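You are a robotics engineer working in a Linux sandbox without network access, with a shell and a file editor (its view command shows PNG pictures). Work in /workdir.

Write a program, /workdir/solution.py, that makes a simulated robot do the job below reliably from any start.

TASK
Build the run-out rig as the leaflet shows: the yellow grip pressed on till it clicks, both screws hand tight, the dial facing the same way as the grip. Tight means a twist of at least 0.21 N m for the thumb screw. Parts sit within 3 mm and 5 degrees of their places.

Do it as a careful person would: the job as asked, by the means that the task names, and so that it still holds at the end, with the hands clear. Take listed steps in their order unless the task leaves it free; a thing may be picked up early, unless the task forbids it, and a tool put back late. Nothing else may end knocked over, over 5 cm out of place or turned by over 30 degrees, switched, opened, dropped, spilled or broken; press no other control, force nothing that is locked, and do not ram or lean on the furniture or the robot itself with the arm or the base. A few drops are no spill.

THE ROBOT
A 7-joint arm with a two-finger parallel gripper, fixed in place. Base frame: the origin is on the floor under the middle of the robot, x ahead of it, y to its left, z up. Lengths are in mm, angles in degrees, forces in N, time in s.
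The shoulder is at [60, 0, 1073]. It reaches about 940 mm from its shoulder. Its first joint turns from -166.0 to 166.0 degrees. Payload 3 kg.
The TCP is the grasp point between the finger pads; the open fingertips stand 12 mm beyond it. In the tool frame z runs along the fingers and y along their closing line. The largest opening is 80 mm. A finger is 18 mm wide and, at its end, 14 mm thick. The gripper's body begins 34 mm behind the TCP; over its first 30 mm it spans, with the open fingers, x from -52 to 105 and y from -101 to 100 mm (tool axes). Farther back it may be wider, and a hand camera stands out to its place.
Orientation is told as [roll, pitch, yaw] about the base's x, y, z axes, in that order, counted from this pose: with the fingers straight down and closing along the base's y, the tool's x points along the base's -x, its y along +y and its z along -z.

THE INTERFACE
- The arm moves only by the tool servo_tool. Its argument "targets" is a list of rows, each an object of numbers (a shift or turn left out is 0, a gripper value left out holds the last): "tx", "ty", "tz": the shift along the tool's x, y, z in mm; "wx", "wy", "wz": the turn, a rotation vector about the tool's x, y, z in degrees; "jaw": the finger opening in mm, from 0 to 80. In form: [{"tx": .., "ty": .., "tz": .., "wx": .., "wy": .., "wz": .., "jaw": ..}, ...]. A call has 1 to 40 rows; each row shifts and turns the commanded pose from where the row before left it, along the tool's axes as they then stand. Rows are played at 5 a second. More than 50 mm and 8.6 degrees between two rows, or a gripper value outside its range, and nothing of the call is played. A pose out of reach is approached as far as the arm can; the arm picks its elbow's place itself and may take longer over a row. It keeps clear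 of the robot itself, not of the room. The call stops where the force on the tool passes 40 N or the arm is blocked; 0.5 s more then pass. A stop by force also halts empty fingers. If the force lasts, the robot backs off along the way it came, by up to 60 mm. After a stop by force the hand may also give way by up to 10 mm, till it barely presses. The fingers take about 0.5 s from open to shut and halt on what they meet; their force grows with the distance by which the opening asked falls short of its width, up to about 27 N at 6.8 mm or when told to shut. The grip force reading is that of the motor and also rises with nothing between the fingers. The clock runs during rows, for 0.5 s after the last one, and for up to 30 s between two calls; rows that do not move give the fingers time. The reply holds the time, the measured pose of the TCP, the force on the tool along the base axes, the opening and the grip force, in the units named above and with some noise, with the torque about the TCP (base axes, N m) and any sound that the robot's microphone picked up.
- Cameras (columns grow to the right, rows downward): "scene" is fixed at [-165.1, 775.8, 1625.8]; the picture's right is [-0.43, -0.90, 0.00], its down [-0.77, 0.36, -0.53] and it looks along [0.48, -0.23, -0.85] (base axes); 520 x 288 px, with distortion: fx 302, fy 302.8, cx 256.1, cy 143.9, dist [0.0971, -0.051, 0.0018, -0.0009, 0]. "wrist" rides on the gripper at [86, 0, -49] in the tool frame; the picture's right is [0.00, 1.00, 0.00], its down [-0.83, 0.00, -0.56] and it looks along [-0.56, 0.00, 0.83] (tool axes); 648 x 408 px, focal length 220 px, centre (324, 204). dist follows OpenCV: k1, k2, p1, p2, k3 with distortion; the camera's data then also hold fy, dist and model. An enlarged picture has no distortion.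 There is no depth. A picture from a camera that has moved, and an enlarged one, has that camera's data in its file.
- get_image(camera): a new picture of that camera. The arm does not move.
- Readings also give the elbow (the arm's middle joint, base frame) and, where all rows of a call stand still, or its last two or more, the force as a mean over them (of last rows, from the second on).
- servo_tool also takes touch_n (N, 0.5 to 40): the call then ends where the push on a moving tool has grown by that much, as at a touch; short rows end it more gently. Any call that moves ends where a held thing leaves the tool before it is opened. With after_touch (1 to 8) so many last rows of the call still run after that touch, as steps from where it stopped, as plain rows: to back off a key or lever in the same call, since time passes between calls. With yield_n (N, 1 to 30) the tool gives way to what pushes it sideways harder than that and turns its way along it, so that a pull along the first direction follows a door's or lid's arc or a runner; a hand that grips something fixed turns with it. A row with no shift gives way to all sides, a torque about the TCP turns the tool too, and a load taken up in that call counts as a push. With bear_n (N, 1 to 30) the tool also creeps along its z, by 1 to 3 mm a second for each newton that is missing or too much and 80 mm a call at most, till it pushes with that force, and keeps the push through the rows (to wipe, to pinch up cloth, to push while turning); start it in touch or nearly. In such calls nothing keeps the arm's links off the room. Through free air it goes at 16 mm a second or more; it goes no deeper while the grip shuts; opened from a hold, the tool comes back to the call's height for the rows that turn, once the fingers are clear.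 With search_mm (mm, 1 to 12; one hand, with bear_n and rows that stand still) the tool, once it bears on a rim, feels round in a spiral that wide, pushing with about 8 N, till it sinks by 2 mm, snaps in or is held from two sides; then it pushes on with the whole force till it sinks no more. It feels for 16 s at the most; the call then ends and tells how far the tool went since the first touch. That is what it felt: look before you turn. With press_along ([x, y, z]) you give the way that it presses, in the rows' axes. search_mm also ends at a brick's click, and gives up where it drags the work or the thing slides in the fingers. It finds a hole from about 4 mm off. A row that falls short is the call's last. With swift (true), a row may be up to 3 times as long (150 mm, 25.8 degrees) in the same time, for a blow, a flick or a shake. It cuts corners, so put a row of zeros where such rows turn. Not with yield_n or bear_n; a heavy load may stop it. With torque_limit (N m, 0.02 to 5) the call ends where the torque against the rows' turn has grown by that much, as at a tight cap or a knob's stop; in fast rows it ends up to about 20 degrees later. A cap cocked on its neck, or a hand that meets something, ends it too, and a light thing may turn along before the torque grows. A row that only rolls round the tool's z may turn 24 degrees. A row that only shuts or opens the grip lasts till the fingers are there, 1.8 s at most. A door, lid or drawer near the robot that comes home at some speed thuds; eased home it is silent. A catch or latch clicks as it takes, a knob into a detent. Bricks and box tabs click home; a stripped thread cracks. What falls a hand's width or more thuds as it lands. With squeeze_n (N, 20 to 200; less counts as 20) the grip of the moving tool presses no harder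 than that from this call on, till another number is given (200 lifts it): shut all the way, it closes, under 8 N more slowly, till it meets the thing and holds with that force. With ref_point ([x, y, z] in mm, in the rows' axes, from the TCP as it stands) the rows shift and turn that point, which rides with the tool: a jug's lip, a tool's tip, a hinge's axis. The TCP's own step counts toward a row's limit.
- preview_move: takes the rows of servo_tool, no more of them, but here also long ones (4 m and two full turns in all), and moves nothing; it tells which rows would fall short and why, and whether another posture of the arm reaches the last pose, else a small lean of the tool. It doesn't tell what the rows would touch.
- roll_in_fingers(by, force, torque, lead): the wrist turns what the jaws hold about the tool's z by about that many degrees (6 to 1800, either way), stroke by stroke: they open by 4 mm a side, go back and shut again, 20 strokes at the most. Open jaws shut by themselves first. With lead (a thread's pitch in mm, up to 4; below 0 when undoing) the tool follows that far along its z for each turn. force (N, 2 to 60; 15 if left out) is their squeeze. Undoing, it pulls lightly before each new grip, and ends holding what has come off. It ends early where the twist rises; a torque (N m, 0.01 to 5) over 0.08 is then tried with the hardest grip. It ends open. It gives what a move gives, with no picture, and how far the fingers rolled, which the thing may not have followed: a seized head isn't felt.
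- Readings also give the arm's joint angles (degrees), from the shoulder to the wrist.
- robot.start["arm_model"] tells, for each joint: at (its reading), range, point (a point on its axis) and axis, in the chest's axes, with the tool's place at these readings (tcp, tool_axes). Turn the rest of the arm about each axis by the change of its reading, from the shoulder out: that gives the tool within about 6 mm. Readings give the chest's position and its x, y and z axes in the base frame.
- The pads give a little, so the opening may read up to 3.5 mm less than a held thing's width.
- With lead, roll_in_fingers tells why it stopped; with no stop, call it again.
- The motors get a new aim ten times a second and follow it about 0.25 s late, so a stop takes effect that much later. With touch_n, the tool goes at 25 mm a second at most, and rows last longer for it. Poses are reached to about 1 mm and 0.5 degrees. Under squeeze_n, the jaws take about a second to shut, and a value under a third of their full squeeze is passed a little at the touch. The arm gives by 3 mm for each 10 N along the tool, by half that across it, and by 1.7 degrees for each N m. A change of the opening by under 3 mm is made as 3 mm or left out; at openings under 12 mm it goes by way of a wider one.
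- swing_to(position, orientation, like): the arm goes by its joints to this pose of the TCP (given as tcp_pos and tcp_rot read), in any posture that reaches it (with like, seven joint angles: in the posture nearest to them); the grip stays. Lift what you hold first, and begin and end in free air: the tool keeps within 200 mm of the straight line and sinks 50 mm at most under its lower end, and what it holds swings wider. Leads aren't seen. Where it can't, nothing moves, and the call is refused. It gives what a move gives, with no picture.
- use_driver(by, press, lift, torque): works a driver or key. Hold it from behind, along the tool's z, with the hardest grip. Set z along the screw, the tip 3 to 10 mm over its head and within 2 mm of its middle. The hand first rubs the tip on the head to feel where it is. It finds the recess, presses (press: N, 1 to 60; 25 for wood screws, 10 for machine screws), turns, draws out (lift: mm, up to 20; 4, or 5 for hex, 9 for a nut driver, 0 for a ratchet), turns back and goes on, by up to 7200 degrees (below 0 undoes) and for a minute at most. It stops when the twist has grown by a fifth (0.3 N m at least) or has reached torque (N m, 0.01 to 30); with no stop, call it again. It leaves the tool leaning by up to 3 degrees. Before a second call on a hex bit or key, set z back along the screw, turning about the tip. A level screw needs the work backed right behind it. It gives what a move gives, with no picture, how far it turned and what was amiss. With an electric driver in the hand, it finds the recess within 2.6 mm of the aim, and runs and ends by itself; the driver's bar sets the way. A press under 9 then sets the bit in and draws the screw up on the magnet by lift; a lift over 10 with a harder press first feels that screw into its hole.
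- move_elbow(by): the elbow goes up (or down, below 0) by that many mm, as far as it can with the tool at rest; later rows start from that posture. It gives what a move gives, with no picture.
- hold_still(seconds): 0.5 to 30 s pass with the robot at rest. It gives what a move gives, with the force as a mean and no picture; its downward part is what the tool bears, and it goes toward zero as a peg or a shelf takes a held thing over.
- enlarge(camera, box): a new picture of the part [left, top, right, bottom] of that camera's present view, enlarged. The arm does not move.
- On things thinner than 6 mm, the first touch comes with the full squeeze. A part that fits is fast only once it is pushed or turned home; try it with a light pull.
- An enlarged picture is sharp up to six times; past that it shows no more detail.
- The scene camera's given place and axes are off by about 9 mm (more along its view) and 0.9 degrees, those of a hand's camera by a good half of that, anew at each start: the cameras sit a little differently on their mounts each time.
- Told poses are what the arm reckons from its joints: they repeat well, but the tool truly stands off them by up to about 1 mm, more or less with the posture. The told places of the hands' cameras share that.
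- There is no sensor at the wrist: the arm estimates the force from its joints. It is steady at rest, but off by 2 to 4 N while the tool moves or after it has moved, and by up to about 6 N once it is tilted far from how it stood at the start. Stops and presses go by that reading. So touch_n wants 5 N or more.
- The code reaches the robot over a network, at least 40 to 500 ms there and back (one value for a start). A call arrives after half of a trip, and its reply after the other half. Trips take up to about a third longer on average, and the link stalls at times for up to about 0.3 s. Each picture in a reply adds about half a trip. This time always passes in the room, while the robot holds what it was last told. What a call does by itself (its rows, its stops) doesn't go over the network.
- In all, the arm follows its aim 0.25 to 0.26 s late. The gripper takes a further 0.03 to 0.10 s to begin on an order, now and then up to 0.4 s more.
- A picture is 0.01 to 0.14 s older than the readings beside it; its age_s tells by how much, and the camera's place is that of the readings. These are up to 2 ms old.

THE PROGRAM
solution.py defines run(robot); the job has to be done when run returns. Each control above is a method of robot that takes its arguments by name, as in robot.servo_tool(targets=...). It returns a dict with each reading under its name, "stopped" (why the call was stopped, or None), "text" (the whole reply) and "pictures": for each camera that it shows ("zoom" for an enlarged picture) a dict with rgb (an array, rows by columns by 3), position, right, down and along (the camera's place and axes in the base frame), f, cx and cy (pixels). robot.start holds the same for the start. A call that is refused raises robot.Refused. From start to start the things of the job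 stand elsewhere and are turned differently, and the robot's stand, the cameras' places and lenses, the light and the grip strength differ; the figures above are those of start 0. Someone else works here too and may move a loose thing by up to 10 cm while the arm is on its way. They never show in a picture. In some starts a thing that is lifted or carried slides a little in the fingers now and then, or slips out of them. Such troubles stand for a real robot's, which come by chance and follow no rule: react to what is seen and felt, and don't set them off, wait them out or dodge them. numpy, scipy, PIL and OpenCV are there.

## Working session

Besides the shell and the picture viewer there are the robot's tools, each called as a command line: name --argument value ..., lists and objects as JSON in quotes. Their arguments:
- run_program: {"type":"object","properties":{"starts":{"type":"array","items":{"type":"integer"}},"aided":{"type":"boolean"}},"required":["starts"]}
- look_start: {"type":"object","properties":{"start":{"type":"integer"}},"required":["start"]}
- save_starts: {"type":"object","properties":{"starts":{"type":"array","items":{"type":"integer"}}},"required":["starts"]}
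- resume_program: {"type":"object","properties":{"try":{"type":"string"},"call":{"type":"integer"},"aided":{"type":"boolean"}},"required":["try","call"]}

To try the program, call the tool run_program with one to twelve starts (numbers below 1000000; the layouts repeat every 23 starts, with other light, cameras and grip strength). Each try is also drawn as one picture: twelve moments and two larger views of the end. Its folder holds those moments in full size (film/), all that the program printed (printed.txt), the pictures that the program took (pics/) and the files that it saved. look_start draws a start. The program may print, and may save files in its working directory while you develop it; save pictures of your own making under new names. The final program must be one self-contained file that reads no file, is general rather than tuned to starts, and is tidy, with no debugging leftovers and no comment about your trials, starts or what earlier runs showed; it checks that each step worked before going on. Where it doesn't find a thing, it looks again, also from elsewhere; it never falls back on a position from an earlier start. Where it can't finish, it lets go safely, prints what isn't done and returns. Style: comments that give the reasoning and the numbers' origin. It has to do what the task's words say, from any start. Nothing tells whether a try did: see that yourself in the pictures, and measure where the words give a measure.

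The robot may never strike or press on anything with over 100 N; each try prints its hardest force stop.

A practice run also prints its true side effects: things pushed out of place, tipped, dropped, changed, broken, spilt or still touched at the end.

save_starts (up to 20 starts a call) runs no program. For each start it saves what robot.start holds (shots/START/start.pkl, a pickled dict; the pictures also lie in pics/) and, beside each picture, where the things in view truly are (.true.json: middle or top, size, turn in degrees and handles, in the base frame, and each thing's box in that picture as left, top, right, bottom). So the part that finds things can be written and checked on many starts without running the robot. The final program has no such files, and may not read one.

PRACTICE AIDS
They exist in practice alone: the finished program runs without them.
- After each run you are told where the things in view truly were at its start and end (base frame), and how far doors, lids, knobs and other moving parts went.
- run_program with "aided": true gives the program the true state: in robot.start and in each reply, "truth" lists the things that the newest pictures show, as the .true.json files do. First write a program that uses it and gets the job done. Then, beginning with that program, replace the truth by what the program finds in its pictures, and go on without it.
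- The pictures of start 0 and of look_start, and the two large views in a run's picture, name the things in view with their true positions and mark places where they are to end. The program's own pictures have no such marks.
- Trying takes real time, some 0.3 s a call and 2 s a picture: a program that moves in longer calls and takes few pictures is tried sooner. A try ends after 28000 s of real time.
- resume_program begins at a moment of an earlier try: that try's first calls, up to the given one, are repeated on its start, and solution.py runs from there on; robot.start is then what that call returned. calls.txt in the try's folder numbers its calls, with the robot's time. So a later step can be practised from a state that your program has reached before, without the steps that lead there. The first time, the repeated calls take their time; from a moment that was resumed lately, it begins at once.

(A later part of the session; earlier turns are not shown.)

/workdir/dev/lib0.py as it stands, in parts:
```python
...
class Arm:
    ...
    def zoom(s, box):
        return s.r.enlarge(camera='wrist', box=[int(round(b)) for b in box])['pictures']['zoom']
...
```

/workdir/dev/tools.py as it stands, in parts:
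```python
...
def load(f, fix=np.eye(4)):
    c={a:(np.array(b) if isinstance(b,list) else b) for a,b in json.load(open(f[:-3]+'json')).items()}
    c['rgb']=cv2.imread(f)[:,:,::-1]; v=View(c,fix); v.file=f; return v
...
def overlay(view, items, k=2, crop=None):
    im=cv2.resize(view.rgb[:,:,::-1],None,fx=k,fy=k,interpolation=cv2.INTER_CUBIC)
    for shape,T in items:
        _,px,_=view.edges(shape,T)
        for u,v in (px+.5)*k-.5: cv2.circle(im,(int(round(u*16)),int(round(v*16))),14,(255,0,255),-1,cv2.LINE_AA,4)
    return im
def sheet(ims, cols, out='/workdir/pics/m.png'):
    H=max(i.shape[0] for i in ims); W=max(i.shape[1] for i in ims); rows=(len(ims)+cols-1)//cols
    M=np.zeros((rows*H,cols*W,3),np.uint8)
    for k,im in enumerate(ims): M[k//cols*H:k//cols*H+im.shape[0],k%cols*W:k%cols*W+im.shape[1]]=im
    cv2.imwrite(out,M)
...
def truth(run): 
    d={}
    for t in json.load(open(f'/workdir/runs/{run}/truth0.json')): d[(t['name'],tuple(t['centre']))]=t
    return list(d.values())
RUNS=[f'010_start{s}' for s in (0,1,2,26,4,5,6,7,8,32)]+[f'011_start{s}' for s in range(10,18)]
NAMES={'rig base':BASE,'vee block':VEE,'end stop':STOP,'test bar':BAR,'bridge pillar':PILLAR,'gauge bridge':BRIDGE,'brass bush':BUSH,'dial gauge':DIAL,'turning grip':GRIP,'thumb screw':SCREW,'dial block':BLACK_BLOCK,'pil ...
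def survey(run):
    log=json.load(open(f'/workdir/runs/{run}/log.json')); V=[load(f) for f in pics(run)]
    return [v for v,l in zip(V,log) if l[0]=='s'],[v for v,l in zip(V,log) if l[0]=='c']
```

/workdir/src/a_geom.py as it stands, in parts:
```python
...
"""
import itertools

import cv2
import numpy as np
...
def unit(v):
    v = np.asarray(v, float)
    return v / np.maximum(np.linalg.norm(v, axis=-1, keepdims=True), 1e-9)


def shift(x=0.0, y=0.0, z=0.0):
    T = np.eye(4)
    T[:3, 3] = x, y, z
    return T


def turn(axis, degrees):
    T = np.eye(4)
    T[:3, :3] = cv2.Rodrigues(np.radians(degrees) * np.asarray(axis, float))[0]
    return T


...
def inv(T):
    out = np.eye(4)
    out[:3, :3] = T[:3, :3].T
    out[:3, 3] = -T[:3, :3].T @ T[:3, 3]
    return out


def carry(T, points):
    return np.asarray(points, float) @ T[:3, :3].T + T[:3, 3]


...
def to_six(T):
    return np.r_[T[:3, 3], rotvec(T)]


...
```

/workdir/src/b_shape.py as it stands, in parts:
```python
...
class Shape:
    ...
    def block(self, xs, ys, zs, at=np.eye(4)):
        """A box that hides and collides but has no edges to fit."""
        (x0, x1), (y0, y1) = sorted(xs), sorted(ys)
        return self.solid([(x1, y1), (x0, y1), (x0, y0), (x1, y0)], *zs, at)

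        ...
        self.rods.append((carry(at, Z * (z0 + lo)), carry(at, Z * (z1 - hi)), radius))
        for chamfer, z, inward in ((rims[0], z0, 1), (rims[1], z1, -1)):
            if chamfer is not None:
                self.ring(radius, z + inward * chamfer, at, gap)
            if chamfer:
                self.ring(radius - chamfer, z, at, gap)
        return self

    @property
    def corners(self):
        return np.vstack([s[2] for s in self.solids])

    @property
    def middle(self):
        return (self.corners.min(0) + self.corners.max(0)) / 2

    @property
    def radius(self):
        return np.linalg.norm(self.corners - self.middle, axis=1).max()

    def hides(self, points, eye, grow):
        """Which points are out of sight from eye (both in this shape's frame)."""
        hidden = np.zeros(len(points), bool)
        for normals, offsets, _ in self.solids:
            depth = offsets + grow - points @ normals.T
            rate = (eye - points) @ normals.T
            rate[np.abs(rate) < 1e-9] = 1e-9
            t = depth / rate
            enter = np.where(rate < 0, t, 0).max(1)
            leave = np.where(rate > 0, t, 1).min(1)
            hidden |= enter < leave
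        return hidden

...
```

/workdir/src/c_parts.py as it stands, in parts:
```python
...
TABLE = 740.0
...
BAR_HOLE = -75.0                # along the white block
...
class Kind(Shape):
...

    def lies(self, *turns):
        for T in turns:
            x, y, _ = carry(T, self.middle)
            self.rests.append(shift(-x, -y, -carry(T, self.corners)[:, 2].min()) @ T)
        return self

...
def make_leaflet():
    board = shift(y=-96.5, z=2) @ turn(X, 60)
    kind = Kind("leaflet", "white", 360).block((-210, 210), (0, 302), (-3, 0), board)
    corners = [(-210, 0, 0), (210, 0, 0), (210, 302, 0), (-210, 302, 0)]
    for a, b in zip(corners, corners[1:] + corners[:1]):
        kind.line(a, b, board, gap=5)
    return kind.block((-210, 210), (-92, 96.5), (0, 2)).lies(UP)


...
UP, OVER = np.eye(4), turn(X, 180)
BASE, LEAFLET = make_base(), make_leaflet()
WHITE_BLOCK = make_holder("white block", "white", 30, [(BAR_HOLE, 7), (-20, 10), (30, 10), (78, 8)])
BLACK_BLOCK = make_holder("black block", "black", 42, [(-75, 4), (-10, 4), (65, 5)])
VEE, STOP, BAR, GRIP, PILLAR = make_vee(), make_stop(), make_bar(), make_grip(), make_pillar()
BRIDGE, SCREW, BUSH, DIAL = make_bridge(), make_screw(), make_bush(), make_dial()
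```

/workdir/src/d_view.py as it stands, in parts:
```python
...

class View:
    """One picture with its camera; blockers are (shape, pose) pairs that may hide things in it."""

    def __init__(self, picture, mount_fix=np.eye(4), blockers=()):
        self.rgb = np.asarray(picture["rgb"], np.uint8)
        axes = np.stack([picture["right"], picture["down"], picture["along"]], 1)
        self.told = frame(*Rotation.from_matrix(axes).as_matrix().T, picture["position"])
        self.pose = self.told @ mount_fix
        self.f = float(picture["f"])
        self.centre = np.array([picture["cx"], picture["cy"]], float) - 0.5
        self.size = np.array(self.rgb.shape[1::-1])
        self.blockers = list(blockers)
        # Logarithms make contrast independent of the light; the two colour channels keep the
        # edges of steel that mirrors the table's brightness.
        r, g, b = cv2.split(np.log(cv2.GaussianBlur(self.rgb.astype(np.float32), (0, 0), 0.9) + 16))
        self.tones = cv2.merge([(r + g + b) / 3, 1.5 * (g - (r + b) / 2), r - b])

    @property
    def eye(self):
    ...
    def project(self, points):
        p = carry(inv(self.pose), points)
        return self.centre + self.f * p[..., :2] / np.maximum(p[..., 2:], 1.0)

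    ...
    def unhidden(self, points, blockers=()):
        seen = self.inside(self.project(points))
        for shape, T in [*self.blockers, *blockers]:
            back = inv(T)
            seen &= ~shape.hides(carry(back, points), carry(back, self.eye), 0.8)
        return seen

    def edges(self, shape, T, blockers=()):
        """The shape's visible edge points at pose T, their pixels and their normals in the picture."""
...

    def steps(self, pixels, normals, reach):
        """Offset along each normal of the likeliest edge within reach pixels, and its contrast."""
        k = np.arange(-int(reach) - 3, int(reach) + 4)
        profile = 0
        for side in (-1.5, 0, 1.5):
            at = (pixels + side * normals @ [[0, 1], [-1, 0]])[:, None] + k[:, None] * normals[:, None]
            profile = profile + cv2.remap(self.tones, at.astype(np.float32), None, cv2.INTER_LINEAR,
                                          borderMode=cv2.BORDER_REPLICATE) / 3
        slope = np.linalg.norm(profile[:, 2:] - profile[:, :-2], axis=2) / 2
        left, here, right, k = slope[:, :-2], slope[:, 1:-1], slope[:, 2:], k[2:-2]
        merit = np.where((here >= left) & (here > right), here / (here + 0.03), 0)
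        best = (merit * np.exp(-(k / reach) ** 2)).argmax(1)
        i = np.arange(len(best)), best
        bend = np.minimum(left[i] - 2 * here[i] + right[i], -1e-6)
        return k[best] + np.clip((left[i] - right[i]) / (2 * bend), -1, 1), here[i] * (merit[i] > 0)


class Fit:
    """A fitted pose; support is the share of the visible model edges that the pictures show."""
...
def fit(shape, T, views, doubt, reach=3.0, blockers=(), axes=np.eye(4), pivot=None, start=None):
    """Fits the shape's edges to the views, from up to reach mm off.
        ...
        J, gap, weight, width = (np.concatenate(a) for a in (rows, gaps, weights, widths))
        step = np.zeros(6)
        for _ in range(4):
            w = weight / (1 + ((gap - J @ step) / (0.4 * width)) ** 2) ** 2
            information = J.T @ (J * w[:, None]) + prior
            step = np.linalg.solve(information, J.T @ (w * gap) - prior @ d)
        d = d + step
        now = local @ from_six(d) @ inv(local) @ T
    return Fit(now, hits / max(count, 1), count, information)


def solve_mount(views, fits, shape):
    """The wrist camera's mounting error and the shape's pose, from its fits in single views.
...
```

```bash
cd /workdir && python3 - <<'E'
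s=open('src/b_shape.py').read()
s=s.replace('''    @property
    def corners(self):''','''    @cached_property
    def corners(self):''').replace('''    @property
    def middle(self):''','''    @cached_property
    def middle(self):''').replace('''    @property
    def radius(self):
        return np.linalg.norm(self.corners - self.middle, axis=1).max()
''','''    @cached_property
    def radius(self):
        return np.linalg.norm(self.corners - self.middle, axis=1).max()

    @cached_property
    def core(self):
        """The middle of the bulkiest solid."""
        return max((s[2] for s in self.solids), key=lambda c: np.ptp(c, axis=0).prod()).mean(0)

    def fill(self, gap, skin=np.inf):
        """Points of a grid that lie in the solids, at most skin mm under their surfaces."""
        out = []
        for normals, offsets, corners in self.solids:
            ticks = [np.linspace(a, b, int(np.ceil((b - a) / gap)) + 1) for a, b in zip(corners.min(0), corners.max(0))]
            points = np.stack(np.meshgrid(*ticks), -1).reshape(-1, 3)
            depth = (offsets - points @ normals.T).min(1)
            out += [points[(depth > -0.01) & (depth <= skin)], corners]
        return np.vstack(out)
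''')
s=s.replace('''        hidden = np.zeros(len(points), bool)
        for normals, offsets, _ in self.solids:
            depth''','''        hidden = np.zeros(len(points), bool)
        ray = unit(points - eye)
        if not (np.linalg.norm(np.cross(ray, self.middle - eye), axis=1) < self.radius + 1).any():
            return hidden
        for normals, offsets, _ in self.solids:
            depth''')
open('src/b_shape.py','w').write(s)
s=open('src/a_geom.py').read()
s=s.replace("import itertools\n","import itertools\nfrom functools import cached_property\n")
open('src/a_geom.py','w').write(s)
s=open('src/d_view.py').read()
s=s.replace('''        self.tones = cv2.merge([(r + g + b) / 3, 1.5 * (g - (r + b) / 2), r - b])
''','''        self.tones = cv2.merge([(r + g + b) / 3, 1.5 * (g - (r + b) / 2), r - b])
        self.maps = {}
''')
s=s.replace('''    def steps(self, pixels, normals, reach):''','''    def sample(self, image, pixels, *layer):
        u, v = np.moveaxis(np.clip(pixels + 0.5, 0, self.size - 1).astype(int), -1, 0)
        return image[(*layer, v, u)]

    def coloured(self, colour, table, blur=1):
        """The share of pixels round each one that have a colour, judged against the table's tones."""
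        if (colour, blur) not in self.maps:
            low, high = np.transpose(COLOURS[colour]) + table
            self.maps[colour, blur] = cv2.blur(cv2.inRange(self.tones, low, high), (blur, blur))
        return self.maps[colour, blur]

    def directed(self, spread):
        """For eight directions, how clearly an edge of that normal passes within spread pixels."""
        if spread not in self.maps:
            du, dv = (cv2.Sobel(self.tones, cv2.CV_32F, i, 1 - i, scale=1 / 8) for i in (1, 0))
            uu, uv, vv = (cv2.transform(a, np.ones((1, 3))) for a in (du * du, du * dv, dv * dv))
            slope = np.sqrt(uu + vv) + 1e-6
            clear = np.clip((slope - 0.01) / 0.03, 0, 1)
            disc = cv2.getStructuringElement(cv2.MORPH_ELLIPSE, (2 * spread + 1,) * 2)
            layers = [((uu - vv) * np.cos(a) + 2 * uv * np.sin(a)) / slope ** 2 for a in np.arange(8) * np.pi / 4]
            self.maps[spread] = np.stack([cv2.dilate((255 * clear * np.clip(a, 0, 1) ** 2).astype(np.uint8), disc)
                                          for a in layers])
        return self.maps[spread]

    def steps(self, pixels, normals, reach):''')
s=s.replace('''class View:
''','''# Ranges of the three tones (brightness, green, red against blue), counted from the table's.
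COLOURS = {"table": ((-0.9, 0.5), (-0.07, 0.07), (-0.07, 0.07)),
           "slate": ((-0.8, 0.5), (-0.32, -0.14), (-0.2, -0.025)),
           "black": ((-2.0, -0.05), (-0.32, -0.14), (-0.025, 0.1)),
           "white": ((0.25, 2.0), (-0.32, -0.12), (0.03, 0.22)),
           "steel": ((-1.0, 2.0), (-0.32, -0.07), (-0.03, 0.14)),
           "red": ((-2.0, 1.0), (-1.5, -0.5), (0.5, 2.0)),
           "blue": ((-2.0, 1.0), (-0.6, 0.1), (-2.0, -0.35)),
           "yellow": ((-0.5, 1.0), (0.28, 1.0), (0.8, 2.2)),
           "brass": ((-1.6, 0.4), (-0.1, 0.36), (0.35, 1.35))}


class View:
''')
open('src/d_view.py','w').write(s)
E
cat > src/e_scene.py <<'E'


# ---------------------------------------------------------------- the things on the table

class Thing:
    """One part or fixture; its pose is None while its place is unknown."""

    def __init__(self, kind):
        self.kind, self.pose, self.seat = kind, None, None

    @property
    def middle(self):
        return carry(self.pose, self.kind.middle)


class Relief:
    """The height of the tallest thing over each square millimetre of the table."""

    LOW, SIZE = np.array([-500, -700]), (2000, 1800)

    def __init__(self, things):
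        self.height = np.full(self.SIZE, TABLE, np.float32)
        self.grown = {0: self.height}
        for thing in things:
            for normals, offsets, corners in thing.kind.solids:
                normals = normals @ thing.pose[:3, :3].T
                offsets = offsets + normals @ thing.pose[:3, 3] + 0.3     # half a cell, so that no rim is missed
                cells = self.cells(carry(thing.pose, corners))
                (i0, j0), (i1, j1) = np.min(cells, 1), np.max(cells, 1) + 1
                i, j = np.mgrid[i0:i1, j0:j1]
                rise = np.where(np.abs(normals[:, 2]) < 1e-6, 1e-6, normals[:, 2])
                z = (offsets - (np.dstack([j, i]) + self.LOW) @ normals[:, :2].T) / rise
                top, bottom = z[..., rise > 0].min(-1), z[..., rise < 0].max(-1)
                patch = self.height[i0:i1, j0:j1]
                patch[:] = np.maximum(patch, np.where(top > bottom, top - 0.3, TABLE))

    def cells(self, points):
        j, i = np.moveaxis((points[..., :2] - self.LOW + 0.5).astype(int), -1, 0)
        return np.clip(i, 0, self.SIZE[0] - 1), np.clip(j, 0, self.SIZE[1] - 1)

    def under(self, points, within=0):
        """The greatest height within so many mm sideways of each point."""
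        if within not in self.grown:
            form = cv2.MORPH_ELLIPSE if within < 10 else cv2.MORPH_RECT
            self.grown[within] = cv2.dilate(self.height, cv2.getStructuringElement(form, (2 * within + 1,) * 2))
        return self.grown[within][self.cells(points)]


class Scene:
    """What is known of the table and the things on it."""

    def __init__(self):
        # Large things come first: they hide and carry the small ones.
        self.things = [Thing(kind) for kind in (LEAFLET, BASE, WHITE_BLOCK, BLACK_BLOCK, BRIDGE, DIAL, STOP, GRIP,
                                                BUSH, PILLAR, PILLAR, BAR, VEE, VEE, SCREW, SCREW)]
        self.tones, self.outline = None, None

    def all(self, kind):
        return [t for t in self.things if t.kind is kind]

    def known(self, *left_out):
        return [t for t in self.things if t.pose is not None and t not in left_out]

    def blockers(self, *left_out):
        return [(t.kind, t.pose) for t in self.known(*left_out)]

    def learn_table(self, views):
        """The table's tones, which follow the light and the camera's cast, and its outline."""
        tones = np.vstack([view.tones[::4, ::4].reshape(-1, 3) for view in views])
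        self.tones = np.median(tones[np.abs(tones[:, 1] - np.percentile(tones[:, 1], 85)) < 0.06], 0)
        cells = np.dstack([*np.mgrid[-500:1300:5, -700:1300:5], np.full((360, 400), TABLE)])
        green = seen = 0
        for view in views:
            pixels = view.project(cells)
            inside = view.inside(pixels)
            green, seen = green + inside * view.sample(view.coloured("table", self.tones), pixels) / 255, seen + inside
        solid = cv2.morphologyEx((green > 0.7 * seen).astype(np.uint8), cv2.MORPH_OPEN, np.ones((5, 5)))
        self.outline = cv2.convexHull(cells[solid > 0, :2].astype(np.float32))[:, 0]

    def inset(self, points):
        """How far points lie inside the table's outline."""
        inward = unit((np.roll(self.outline, -1, 0) - self.outline) @ [[0, 1], [-1, 0]])
        return (points[..., :2] @ inward.T - (self.outline * inward).sum(1)).min(-1)

    def likeness(self, kind, T, views, blockers):
        """The share of the part's bulk that shows the part's colour."""
        points = carry(T, kind.bulk)
        shares = [view.sample(view.coloured(kind.colour, self.tones), view.project(points))
                  [view.unhidden(points, blockers)] for view in views]
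        return np.concatenate([*shares, [0]]).mean() / 255

    def guesses(self, thing, views, rest, relief):
        """Rough poses in one way of lying, with scores: a search over places and headings."""
        kind, blockers = thing.kind, self.blockers(thing)
        core = carry(rest, kind.core)
        rest = shift(-core[0], -core[1]) @ rest
        step = np.clip(kind.radius / 14, 2.5, 15)
        low, high = self.outline.min(0), self.outline.max(0)
        cells = np.mgrid[low[0]:high[0]:step, low[1]:high[1]:step].reshape(2, -1).T
        cells = np.c_[cells, relief.under(cells)]
        cells = cells[cells[:, 2] < TABLE + (1 if kind.radius > 100 else 45)]
        spots = cells + core[2] * Z
        share = np.array([view.sample(view.coloured(kind.colour, self.tones, 11), view.project(spots))
                          * view.inside(view.project(spots), 8) for view in views]) / 255
        keep = np.flatnonzero(share.max(0) > 0.4)
        keep = keep[self.inset(cells[keep]) > 0]
        seen = np.array([view.unhidden(spots[keep], blockers) for view in views])
        cells = cells[keep[(share[:, keep] * seen).sum(0) > 0.3 * np.maximum(seen.sum(0), 1)]]

        upright = abs(rest[2, 2]) > 0.99
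        headings = [0] if upright and not kind.period else np.arange(0, kind.period if upright else 360, 10)
        tiles = np.unique(np.floor(cells[:, :2] / (25 * step)), axis=0, return_inverse=True)[1].ravel()
        out = []
        for tile in np.unique(tiles):
            places = cells[tiles == tile]
            middle = places.mean(0)
            near = sorted(views, key=lambda v: np.abs((v.project(middle) - v.centre) / v.size).max())[:3]
            scores = np.array([self.scores(kind, shift(*middle) @ turn(Z, yaw) @ rest, places - middle, near, step)
                               for yaw in headings])
            for _ in range(2):
                k, i = np.unravel_index(scores.argmax(), scores.shape)
                out.append((scores[k, i], shift(*places[i]) @ turn(Z, headings[k]) @ rest))
                scores[:, np.linalg.norm(places - places[i], axis=1) < 6 * step] = 0
        return out

    def scores(self, kind, T, offsets, views, step):
        """How well the edges and the colour agree with the part at T, moved by each offset."""
        sums, counts = np.zeros((2, len(offsets))), np.full((2, len(offsets)), 10.0)
        for view in views:
            scale = view.f / np.linalg.norm(T[:3, 3] - view.eye)
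            points, _, normals = (a[::1 + len(a) // 80] for a in view.edges(kind, T))
            layer = np.round(np.arctan2(normals[:, 1], normals[:, 0]) * 8 / np.pi).astype(int) % 8
            images = (view.directed(int(np.ceil(0.6 * step * scale))), layer), (view.coloured(kind.colour, self.tones),)
            for k, (cloud, (image, *index)) in enumerate(zip((points, carry(T, kind.bulk)), images)):
                pixels = view.project(cloud + offsets[:, None])
                inside = view.inside(pixels)
                sums[k] += (view.sample(image, pixels, *index) * inside).sum(1) / 255
                counts[k] += inside.sum(1)
        return [0.6, 0.4] @ (sums / counts)

    def clashes(self, thing, T):
        """Whether the thing at T would stand inside another one."""
        points = carry(T, thing.kind.bulk)
        for kind, pose in self.blockers(thing):
            local = carry(inv(pose), points)
            if np.any([(local @ n.T < o - 1).all(1) for n, o, _ in kind.solids], 0).mean() > 0.25:
                return True
        return False

    def search(self, thing, views):
        """Poses that the thing may have, as (merit, fit), the likeliest first."""
        kind, blockers = thing.kind, self.blockers(thing)
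        relief = Relief(t for t in self.known(thing) if t.kind in (LEAFLET, BASE, WHITE_BLOCK, BLACK_BLOCK, BRIDGE))
        guesses = [g for rest in kind.rests for g in self.guesses(thing, views, rest, relief)]
        guesses = [T for _, T in sorted(guesses, key=lambda g: -g[0]) if not self.clashes(thing, T)][:6]
        if kind in (BASE, WHITE_BLOCK, BLACK_BLOCK):    # only pins and holes tell their sides apart
            guesses = [T @ turn(Z, a) for T in guesses[:2] for a in range(0, 360, 90 if kind is BASE else 180)]
        if kind is BAR and self.all(WHITE_BLOCK)[0].pose is not None:
            guesses += [self.all(WHITE_BLOCK)[0].pose @ shift(x, 0, 4) for x in (BAR_HOLE, -BAR_HOLE)]
        found = []
        for T in guesses:
            near = [v for v in views if v.inside(v.project(carry(T, kind.bulk))).mean() > 0.3]
            result = fit(kind, T, near, [10, 10, 1, 0.3, 0.3, 10], np.clip(kind.radius / 12, 3, 12), blockers)
            found.append((result.support + 0.4 * self.likeness(kind, result.pose, near, blockers), result))
        return sorted(found, key=lambda f: -f[0])
E
python3 - <<'E'
s=open('/workdir/src/c_parts.py').read()
s=s.replace('''    def lies(self, *turns):''','''    @cached_property
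    def bulk(self):
        """Some forty points spread through the part, drawn in from its surface."""
        points = np.vstack([0.8 * (p - p.mean(0)) + p.mean(0) for p in self.fill(self.radius / 12, split=True)])
        return points[np.random.default_rng(0).permutation(len(points))[:40]]

    def lies(self, *turns):''')
open('/workdir/src/c_parts.py','w').write(s)
s=open('/workdir/src/b_shape.py').read()
a=s.index('    def fill('); b=s.index('    def hides(')
s=s[:a]+'''    def skin(self, gap):
        """Points on the solids' surfaces, about gap mm apart."""
        out = []
        for _, _, corners in self.solids:
            low, high = np.split(corners, 2)
            counts = np.ceil(np.linalg.norm(np.roll(low, -1, 0) - low, axis=1) / gap).astype(int)
            rim = np.vstack([np.linspace(a, b, n, endpoint=False) for a, b, n in zip(low, np.roll(low, -1, 0), counts)])
            rise, middle = high[0] - low[0], low.mean(0)
            out += [rim + s * rise for s in np.linspace(0, 1, int(np.ceil(np.linalg.norm(rise) / gap)) + 1)]
            for s in np.arange(0, 1, gap / np.linalg.norm(rim - middle, axis=1).min()):
                out += [middle + s * (rim - middle) + end for end in (0, rise)]
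        points = np.vstack(out)
        return points[np.unique(np.round(points / (0.5 * gap)), axis=0, return_index=True)[1]]

'''+s[b:]
open('/workdir/src/b_shape.py','w').write(s)
s=open('/workdir/src/c_parts.py').read()
a=s.index('        """Some forty'); b=s.index('    def lies(')
s=s[:a]+'''        """Forty points spread through the part, drawn in from its surface."""
        points = np.random.default_rng(0).uniform(self.corners.min(0), self.corners.max(0), (20000, 3))
        return points[np.any([(points @ n.T < o - 1).all(1) for n, o, _ in self.solids], 0)][:40]

'''+s[b:]
open('/workdir/src/c_parts.py','w').write(s)
E
cat > /tmp/det.py <<'E'
exec(open('/workdir/dev/tools.py').read())
import time
def alltruth(run):
    s=int(run.split('start')[1]); d={}
    for t in json.load(open(f'/workdir/shots/{s}/pics/000_scene.true.json'))['things']+truth(run): d[(t['name'],tuple(t['centre']))]=t
    return list(d.values())
for run in [RUNS[int(a)] for a in sys.argv[1:]]:
    S,C=survey(run); tr=alltruth(run); sc=Scene(); sc.learn_table(S); out=[]; t00=time.time()
    for th in sc.things:
        t0=time.time(); f=sc.search(th,S)
        if not f: out.append(f'{th.kind.name}:NONE'); continue
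        th.pose=f[0][1].pose
        c=[t for t in tr if NAMES[t['name']] is th.kind]
        e=min([np.linalg.norm(th.middle-t['centre']) for t in c],default=-1)
        nxt=[m for m,r in f if np.linalg.norm(carry(r.pose,th.kind.middle)-th.middle)>25]
        out.append(f'{th.kind.name[:5]}:{f[0][0]:.2f}/{f[0][1].support:.2f}/{nxt[0] if nxt else 0:.2f} e{e:.0f}{"!!!" if e>14 else ""} {time.time()-t0:.0f}s')
    print(run,round(time.time()-t00),' | '.join(out),flush=True)
    pickle.dump([(t.kind.name,t.pose) for t in sc.things]+[sc.tones,sc.outline],open(f'/tmp/scene_{run}.pkl','wb'))
    sheet([overlay(v,sc.blockers(),1) for v in S],3,f'/tmp/det_{run}.png')
E
OMP_NUM_THREADS=1 python3 /tmp/det.py 0
```

```text
010_start0 88 leafl:1.00/0.80/0.73 e-1 1s | base:1.22/0.83/0.00 e6 2s | white:0.89/0.64/0.74 e-1 1s | black:0.99/0.62/0.78 e-1 1s | bridg:0.97/0.57/0.91 e127!!! 2s | dial:1.16/0.82/1.10 e7 10s | end s:1.29/0.91/0.00 e8 1s | grip:1.00/0.63/0.00 e7 1s | bush:1.00/0.67/0.00 e7 1s | pilla:1.21/0.82/1.15 e8 1s | pilla:1.15/0.77/0.83 e8 1s | test :1.29/1.00/0.94 e484!!! 3s | vee b:1.19/0.90/1.07 e7 24s | vee b:1.07/0.74/0.85 e6 23s | thumb:1.08/0.77/1.07 e8 8s | thumb:1.07/0.83/1.01 e7 8s
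```

```bash
cd /workdir && python3 - <<'E'
s=open('/workdir/src/e_scene.py').read()
s=s.replace('''    def guesses(self, thing, views, rest, relief):''','''    def guesses(self, thing, views, rest, relief, on_top):''')
s=s.replace('''        cells = cells[cells[:, 2] < TABLE + (1 if kind.radius > 100 else 45)]
''','''        cells = cells[((cells[:, 2] > TABLE + 1) == on_top) & (cells[:, 2] < TABLE + 45)]
''')
s=s.replace('''    def search(self, thing, views):
        """Poses that the thing may have, as (merit, fit), the likeliest first."""''','''    def search(self, thing, views, on_top=False):
        """Poses that the thing may have on the table, or on top of flat things, as (merit, fit)."""''')
s=s.replace("self.guesses(thing, views, rest, relief)]","self.guesses(thing, views, rest, relief, on_top)]")
s=s.replace('''        seen = np.array([view.unhidden(spots[keep], blockers) for view in views])
''','''        seen = np.array([view.unhidden(spots[keep], blockers) for view in views]).reshape(len(views), -1)
''')
open('/workdir/src/e_scene.py','w').write(s)
s=open('/workdir/src/d_view.py').read()
s=s.replace("return Fit(now, hits / max(count, 1), count, information)","return Fit(now, hits / (count + 20), count, information)")
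open('/workdir/src/d_view.py','w').write(s)
s=open('/tmp/det.py').read()
s=s.replace("    for th in sc.things:\n","""    b=sc.all(BASE)[0]; T=sc.search(b,S)[0][1].pose
    fs=[max((fit(BASE,T@turn(Z,a),[v],[10,10,5,.6,.6,3],10) for a in (0,90,180,270)),key=lambda f:f.support) for v in C]
    fix,T,res=solve_mount(C,fs,BASE)
    for v in C: v.pose=v.told@fix
    fs=[fit(BASE,T,[v],[3,3,3,.6,.6,1],1.5) for v in C]
    fix,T,res=solve_mount(C,fs,BASE); print(to_six(fix),res,np.array([f.support for f in fs]))
    for v in S+C: v.pose=v.told@fix
    for th in sc.things:
""")
s=s.replace("f=sc.search(th,S)\n","f=sc.search(th,S)\n        if not f or f[0][0]<0.9: f=sorted(f+sc.search(th,S,True),key=lambda a:-a[0])\n")
s=s.replace("[sc.tones,sc.outline]","[sc.tones,sc.outline,fix]").replace("e>14","e>6")
open('/tmp/det.py','w').write(s)
E
export OMP_NUM_THREADS=1; python3 /tmp/det.py 0 1 2 > /tmp/o1 & python3 /tmp/det.py 9 16 3 > /tmp/o2; wait; cat /tmp/o1 /tmp/o2
```

```text
[-2.74 -4.18  0.6   0.26  0.5  -0.04] [0.96 1.59 1.2  1.19] [0.83 0.85 0.78 0.81]
010_start0 70 leafl:0.74/0.52/0.64 e-1 1s | base:1.28/0.88/0.00 e1 1s | white:0.89/0.62/0.80 e-1 1s | black:1.31/0.92/0.94 e-1 1s | bridg:1.15/0.89/0.67 e2 1s | dial:1.12/0.79/0.76 e1 8s | end s:1.25/0.87/0.00 e1 1s | grip:1.13/0.76/0.00 e1 1s | bush:1.05/0.74/0.00 e1 1s | pilla:1.22/0.83/1.16 e3 1s | pilla:1.16/0.78/0.67 e1 1s | test :1.02/0.67/0.98 e480!!! 2s | vee b:1.16/0.87/1.13 e1 17s | vee b:1.13/0.82/0.82 e2 16s | thumb:1.09/0.79/0.92 e1 7s | thumb:0.92/0.55/0.82 e10!!! 6s
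[ 0.71 -2.11 -8.19 -0.11  0.01 -0.33] [1.04 1.9  0.89 1.51] [0.84 0.79 0.79 0.83]
010_start1 77 leafl:1.22/0.92/0.74 e-1 1s | base:1.30/0.90/0.63 e3 2s | white:1.25/0.89/0.90 e-1 1s | black:1.31/0.92/0.91 e-1 1s | bridg:1.25/0.96/0.60 e2 1s | dial:1.19/0.85/0.00 e2 10s | end s:1.20/0.83/0.00 e1 1s | grip:1.17/0.80/0.00 e2 1s | bush:1.08/0.75/0.00 e2 1s | pilla:1.23/0.84/1.19 e2 1s | pilla:1.19/0.80/0.56 e3 1s | test :1.09/0.79/0.84 e2 3s | vee b:1.24/0.90/1.19 e2 18s | vee b:1.19/0.90/0.00 e2 18s | thumb:1.22/0.83/1.15 e2 7s | thumb:1.15/0.79/0.77 e2 7s
[-1.26  4.76  1.13  0.2   0.37  0.07] [0.92 0.96 0.98 0.99] [0.84 0.76 0.81 0.82]
010_start2 94 leafl:1.05/0.75/1.00 e9!!! 1s | base:1.31/0.92/0.62 e1 2s | white:1.29/0.93/0.93 e1 2s | black:1.31/0.92/0.00 e1 1s | bridg:0.99/0.69/0.83 e14!!! 1s | dial:1.20/0.83/0.53 e2 13s | end s:1.26/0.87/0.00 e1 1s | grip:1.12/0.73/0.00 e2 1s | bush:1.18/0.81/0.00 e1 1s | pilla:1.25/0.85/1.24 e3 1s | pilla:1.24/0.84/0.42 e2 1s | test :1.16/0.86/0.85 e1 3s | vee b:1.23/0.89/1.21 e1 23s | vee b:1.22/0.89/0.00 e1 23s | thumb:1.24/0.87/0.97 e1 9s | thumb:0.97/0.68/0.93 e2 8s
[-5.44 -3.86  7.59 -0.08 -0.03  0.29] [0.97 1.06 0.73 1.07] [0.86 0.82 0.83 0.84]
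010_start32 113 leafl:0.80/0.42/0.75 e-1 1s | base:1.33/0.94/0.61 e2 2s | white:1.32/0.95/0.85 e-1 2s | black:1.35/0.96/0.00 e1 1s | bridg:1.19/0.84/0.78 e2 2s | dial:1.13/0.79/0.94 e2 19s | end s:1.27/0.88/0.00 e2 2s | grip:1.13/0.74/0.00 e2 1s | bush:1.11/0.80/0.73 e2 1s | pilla:1.30/0.91/1.28 e1 1s | pilla:1.28/0.89/0.71 e3 1s | test :1.13/0.87/1.09 e2 4s | vee b:1.17/0.85/1.14 e2 27s | vee b:1.14/0.88/1.01 e1 27s | thumb:1.20/0.85/1.12 e1 10s | thumb:1.12/0.78/1.03 e1 10s
[ 1.21 -2.31 -2.43  0.23  0.05  0.18] [0.92 1.25 0.86 0.85] [0.81 0.78 0.79 0.8 ]
011_start16 95 leafl:0.69/0.36/0.61 e-1 1s | base:1.25/0.86/0.62 e1 2s | white:1.21/0.85/0.91 e-1 2s | black:1.26/0.88/0.00 e1 1s | bridg:1.18/0.85/0.77 e0 1s | dial:1.20/0.85/0.79 e1 13s | end s:1.30/0.91/0.00 e1 1s | grip:1.14/0.75/0.00 e2 1s | bush:0.99/0.65/0.88 e1 1s | pilla:1.09/0.69/1.02 e2 1s | pilla:1.02/0.71/0.49 e1 1s | test :0.99/0.74/0.95 e2 3s | vee b:1.25/0.90/0.00 e1 19s | vee b:1.02/0.64/0.97 e196!!! 33s | thumb:1.22/0.86/1.15 e1 6s | thumb:1.15/0.84/1.02 e1 6s
[ 8.58  4.05  3.19  0.06 -1.14  2.86] [1.57 4.8  2.4  2.32] [0.84 0.44 0.43 0.1 ]
010_start26 158 leafl:1.03/0.78/0.91 e74!!! 1s | base:0.87/0.49/0.51 e18!!! 2s | white:0.67/0.35/0.61 e13!!! 3s | black:0.81/0.48/0.69 e-1 1s | bridg:1.14/0.80/0.81 e4 1s | dial:0.81/0.48/0.71 e6!!! 25s | end s:0.66/0.44/0.00 e21!!! 1s | grip:0.67/0.57/0.00 e7!!! 1s | bush:0.76/0.52/0.00 e9!!! 1s | pilla:0.62/0.45/0.49 e8!!! 1s | pilla:0.57/0.40/0.49 e5 1s | test :0.81/0.42/0.77 e920!!! 6s | vee b:1.00/0.62/0.80 e62!!! 41s | vee b:0.80/0.44/0.78 e342!!! 42s | thumb:0.76/0.47/0.76 e41!!! 14s | thumb:0.76/0.51/0.76 e242!!! 15s
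```

```bash
cd /workdir && python3 - <<'E'
import cv2,numpy as np
a=cv2.imread('/tmp/det_010_start0.png'); b=cv2.imread('/tmp/det_011_start16.png'); c=cv2.imread('/tmp/det_010_start26.png')
def t(im,k): return im[k//3*408:k//3*408+408,k%3*648:k%3*648+648]
cv2.imwrite('pics/m.png',np.vstack([np.hstack([t(a,5),t(a,6),t(a,4)]),np.hstack([t(b,5),t(b,1),t(b,4)]),np.hstack([t(c,5),t(c,1),cv2.imread(sorted(__import__('glob').glob('runs/010_start26/pics/*zoom.png'))[-1])])]))
E
```

```text
(no output)
```

View /workdir/pics/m.png

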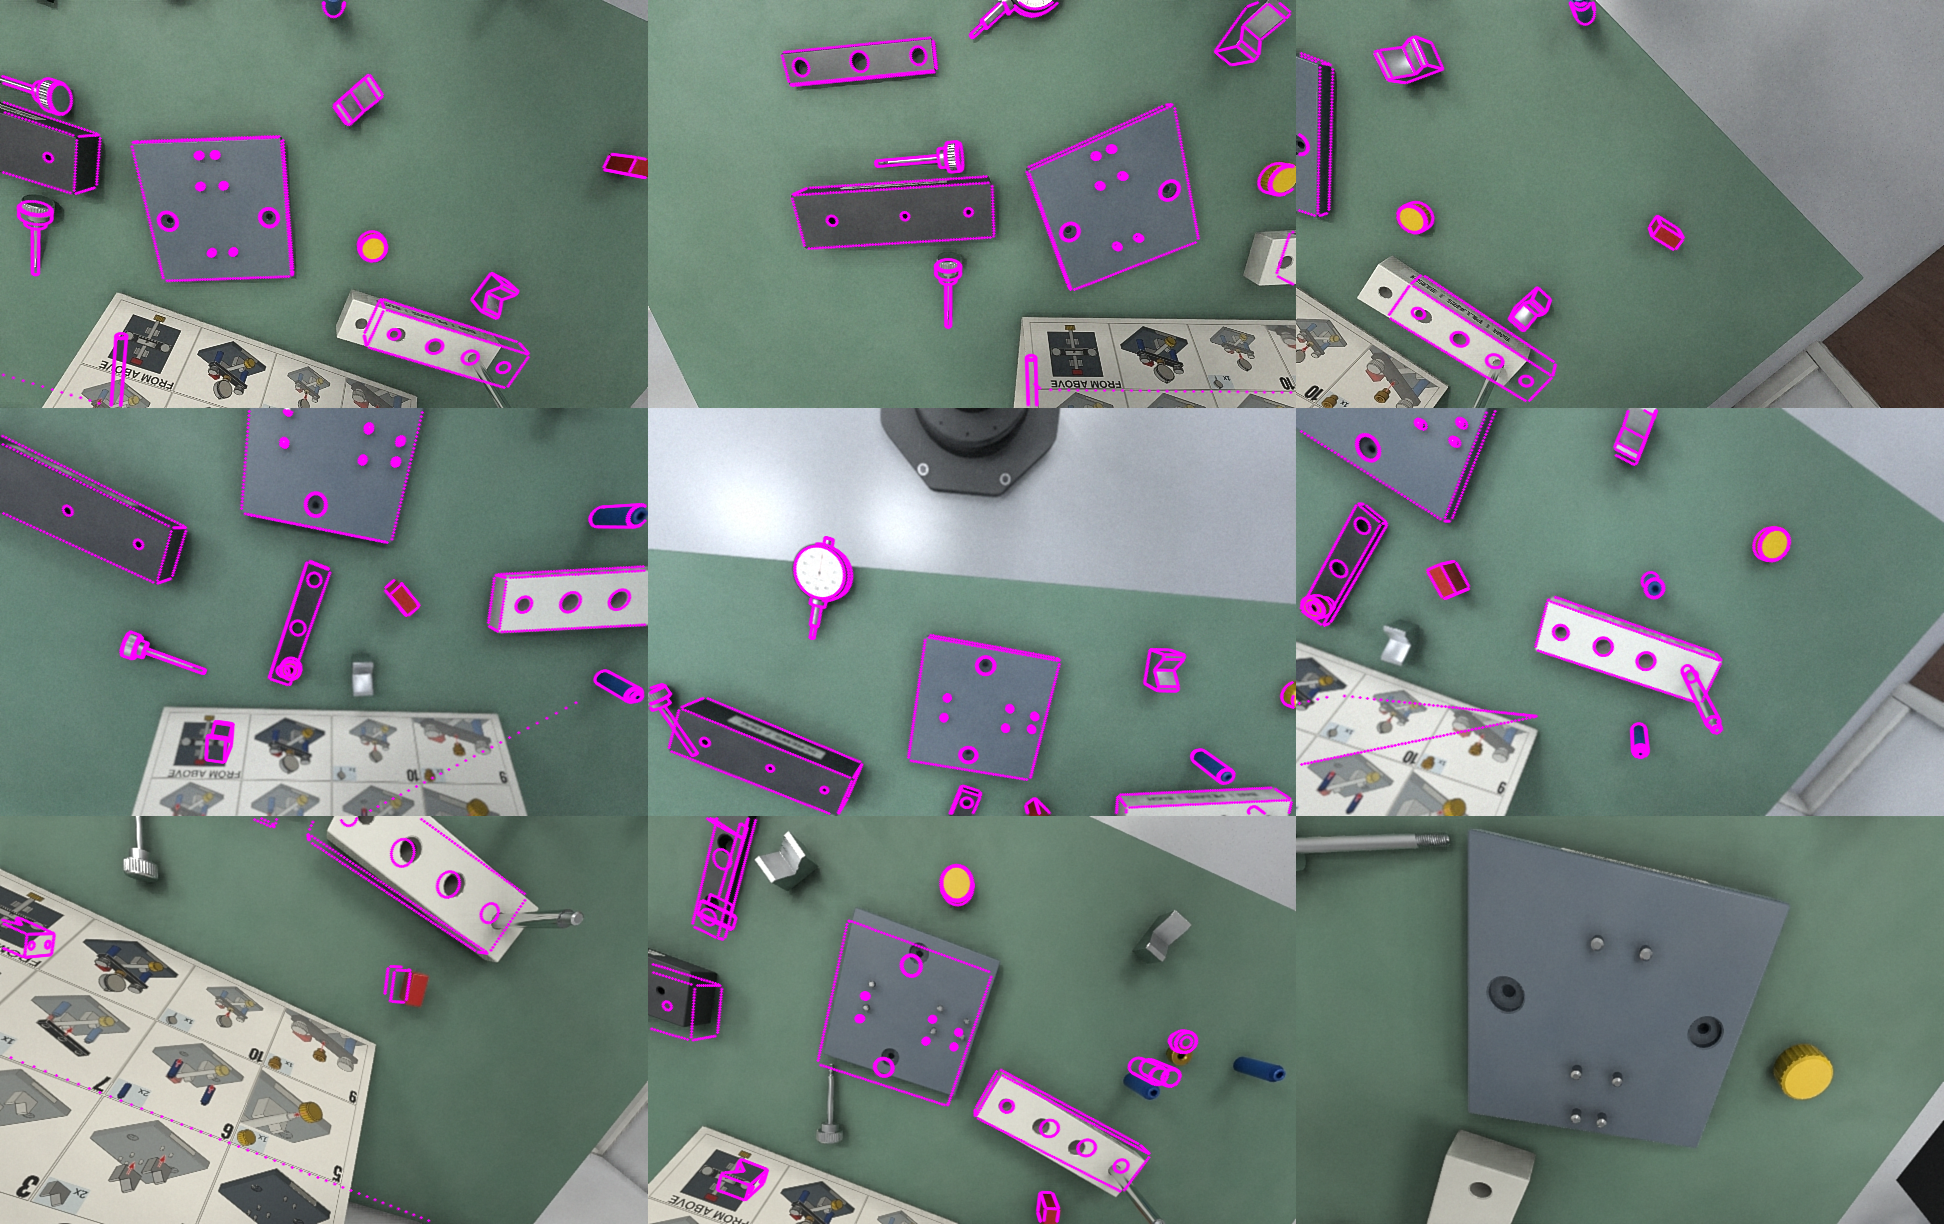

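```bash
cd /workdir && python3 - <<'E'
s=open('/workdir/src/c_parts.py').read()
s=s.replace('''    return kind.block((-210, 210), (-92, 96.5), (0, 2)).lies(UP)''','''    kind.core = carry(board, (0, 20, 0))    # often only its foot is in view
    return kind.block((-210, 210), (-92, 96.5), (0, 2)).lies(UP)''')
open('/workdir/src/c_parts.py','w').write(s)
s=open('/workdir/src/e_scene.py').read()
a=s.index('    def likeness('); b=s.index('    def guesses(')
s=s[:a]+s[b:]
a=s.index('    def scores('); b=s.index('    def clashes(')
s=s[:a]+'''    def scores(self, kind, T, offsets, views, step, blockers=()):
        """For the part at T, moved by each offset: the shares of its edges that show within
        about step mm, of its bulk that has its colour, and of its surroundings that are table."""
        corners = carry(T, kind.corners)
        ways = np.linspace(0, 2 * np.pi, 12, endpoint=False)
        ways = (3 + 1.5 * step) * np.c_[np.cos(ways), np.sin(ways)]
        rim = cv2.convexHull((corners[:, None, :2] + ways).reshape(-1, 2).astype(np.float32))[:, 0]
        rim = np.vstack([rim, rim[:1]])
        run = np.r_[0, np.cumsum(np.linalg.norm(np.diff(rim, axis=0), axis=1))]
        marks = np.linspace(0, run[-1], 40, endpoint=False)
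        halo = np.c_[np.interp(marks, run, rim[:, 0]), np.interp(marks, run, rim[:, 1]), np.full(40, TABLE)]
        bulk = carry(T, kind.bulk)
        sums, counts = np.zeros((3, len(offsets))), np.full((3, len(offsets)), 5.0)
        for view in views:
            scale = view.f / np.linalg.norm(T[:3, 3] - view.eye)
            points, _, normals = (a[::1 + len(a) // 80] for a in view.edges(kind, T, blockers))
            layer = np.round(np.arctan2(normals[:, 1], normals[:, 0]) * 8 / np.pi).astype(int) % 8
            tests = ((points, view.directed(int(np.ceil(0.6 * step * scale))), layer),
                     (bulk[view.unhidden(bulk, blockers)], view.coloured(kind.colour, self.tones)),
                     (halo[view.unhidden(halo, [(kind, T), *blockers])], view.coloured("table", self.tones)))
            for k, (cloud, image, *index) in enumerate(tests):
                pixels = view.project(cloud + offsets[:, None])
                inside = view.inside(pixels)
                sums[k] += (view.sample(image, pixels, *index) * inside).sum(1) / 255
                counts[k] += inside.sum(1)
        return sums / counts

'''+s[b:]
s=s.replace('''            scores = np.array([self.scores(kind, shift(*middle) @ turn(Z, yaw) @ rest, places - middle, near, step)
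                               for yaw in headings])''','''            scores = np.array([[1, 0.6, 0.6] @ self.scores(kind, shift(*middle) @ turn(Z, yaw) @ rest,
                                                           places - middle, near, step) for yaw in headings])''')
s=s.replace('''    def search(self, thing, views, on_top=False):
        """Poses that the thing may have on the table, or on top of flat things, as (merit, fit)."""''','''    def search(self, thing, views, thorough=False):
        """Poses that the thing may have, as (merit, fit), the likeliest first.

        A thorough search also tries its unusual ways of lying and the tops of flat things.
        """''')
s=s.replace('''        guesses = [g for rest in kind.rests for g in self.guesses(thing, views, rest, relief, on_top)]
''','''        cases = itertools.product(kind.rests, (False, True)) if thorough else [(kind.rests[0], False)]
        guesses = [g for rest, on_top in cases for g in self.guesses(thing, views, rest, relief, on_top)]
''')
s=s.replace('''            found.append((result.support + 0.4 * self.likeness(kind, result.pose, near, blockers), result))
''','''            _, colour, clear = self.scores(kind, result.pose, np.zeros((1, 3)), near, 2.5, blockers)[:, 0]
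            found.append((result.support + 0.3 * colour + 0.3 * clear, result))
''')
open('/workdir/src/e_scene.py','w').write(s)
s=open('/tmp/det.py').read()
a=s.index("    b=sc.all(BASE)"); b=s.index("    for v in S+C")
s=s[:a]+"""    b=sc.all(BASE)[0]; T=sc.search(b,S)[0][1].pose
    fs=[fit(BASE,sc.search(b,[v])[0][1].pose,[v],[5,5,8,.6,.6,2],4) for v in C]
    fix,T,res=solve_mount(C,fs,BASE)
    for v in C: v.pose=v.told@fix
    fs=[fit(BASE,T,[v],[3,3,3,.6,.6,1],1.5) for v in C]
    fix,T,res=solve_mount(C,fs,BASE); print(to_six(fix),res,np.array([f.support for f in fs]))
"""+s[b:]
s=s.replace("if not f or f[0][0]<0.9: f=sorted(f+sc.search(th,S,True),key=lambda a:-a[0])","if not f or f[0][0]<1.1: f=sc.search(th,S,True)")
s=s.replace("out.append(f'{th.kind.name[:5]}:{f[0][0]:.2f}/{f[0][1].support:.2f}/{nxt[0] if nxt else 0:.2f} e{e:.0f}{\"!!!\" if e>6 else \"\"} {time.time()-t0:.0f}s')",
 "\n        if f[0][0]<1.25 or e>5 or time.time()-t0>5 or (nxt and nxt[0]>1.05 and (th is sc.all(th.kind)[-1])): out.append(f'{th.kind.name[:5]}:{f[0][0]:.2f}/{f[0][1].support:.2f}/{nxt[0] if nxt else 0:.2f} e{e:.0f}{\"!!!\" if e>6 else \"\"} {time.time()-t0:.0f}s')")
open('/tmp/det.py','w').write(s)
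E
export OMP_NUM_THREADS=1; python3 /tmp/det.py 0 1 2 4 5 6 7 8 10 > /tmp/o1 & python3 /tmp/det.py 9 16 3 11 12 13 14 15 17 > /tmp/o2; wait; cat /tmp/o1 /tmp/o2
```

```text
Still running in the background as job /tmp/bash_jobs.1000/467f64eeb6d2 (pid 2188).
```

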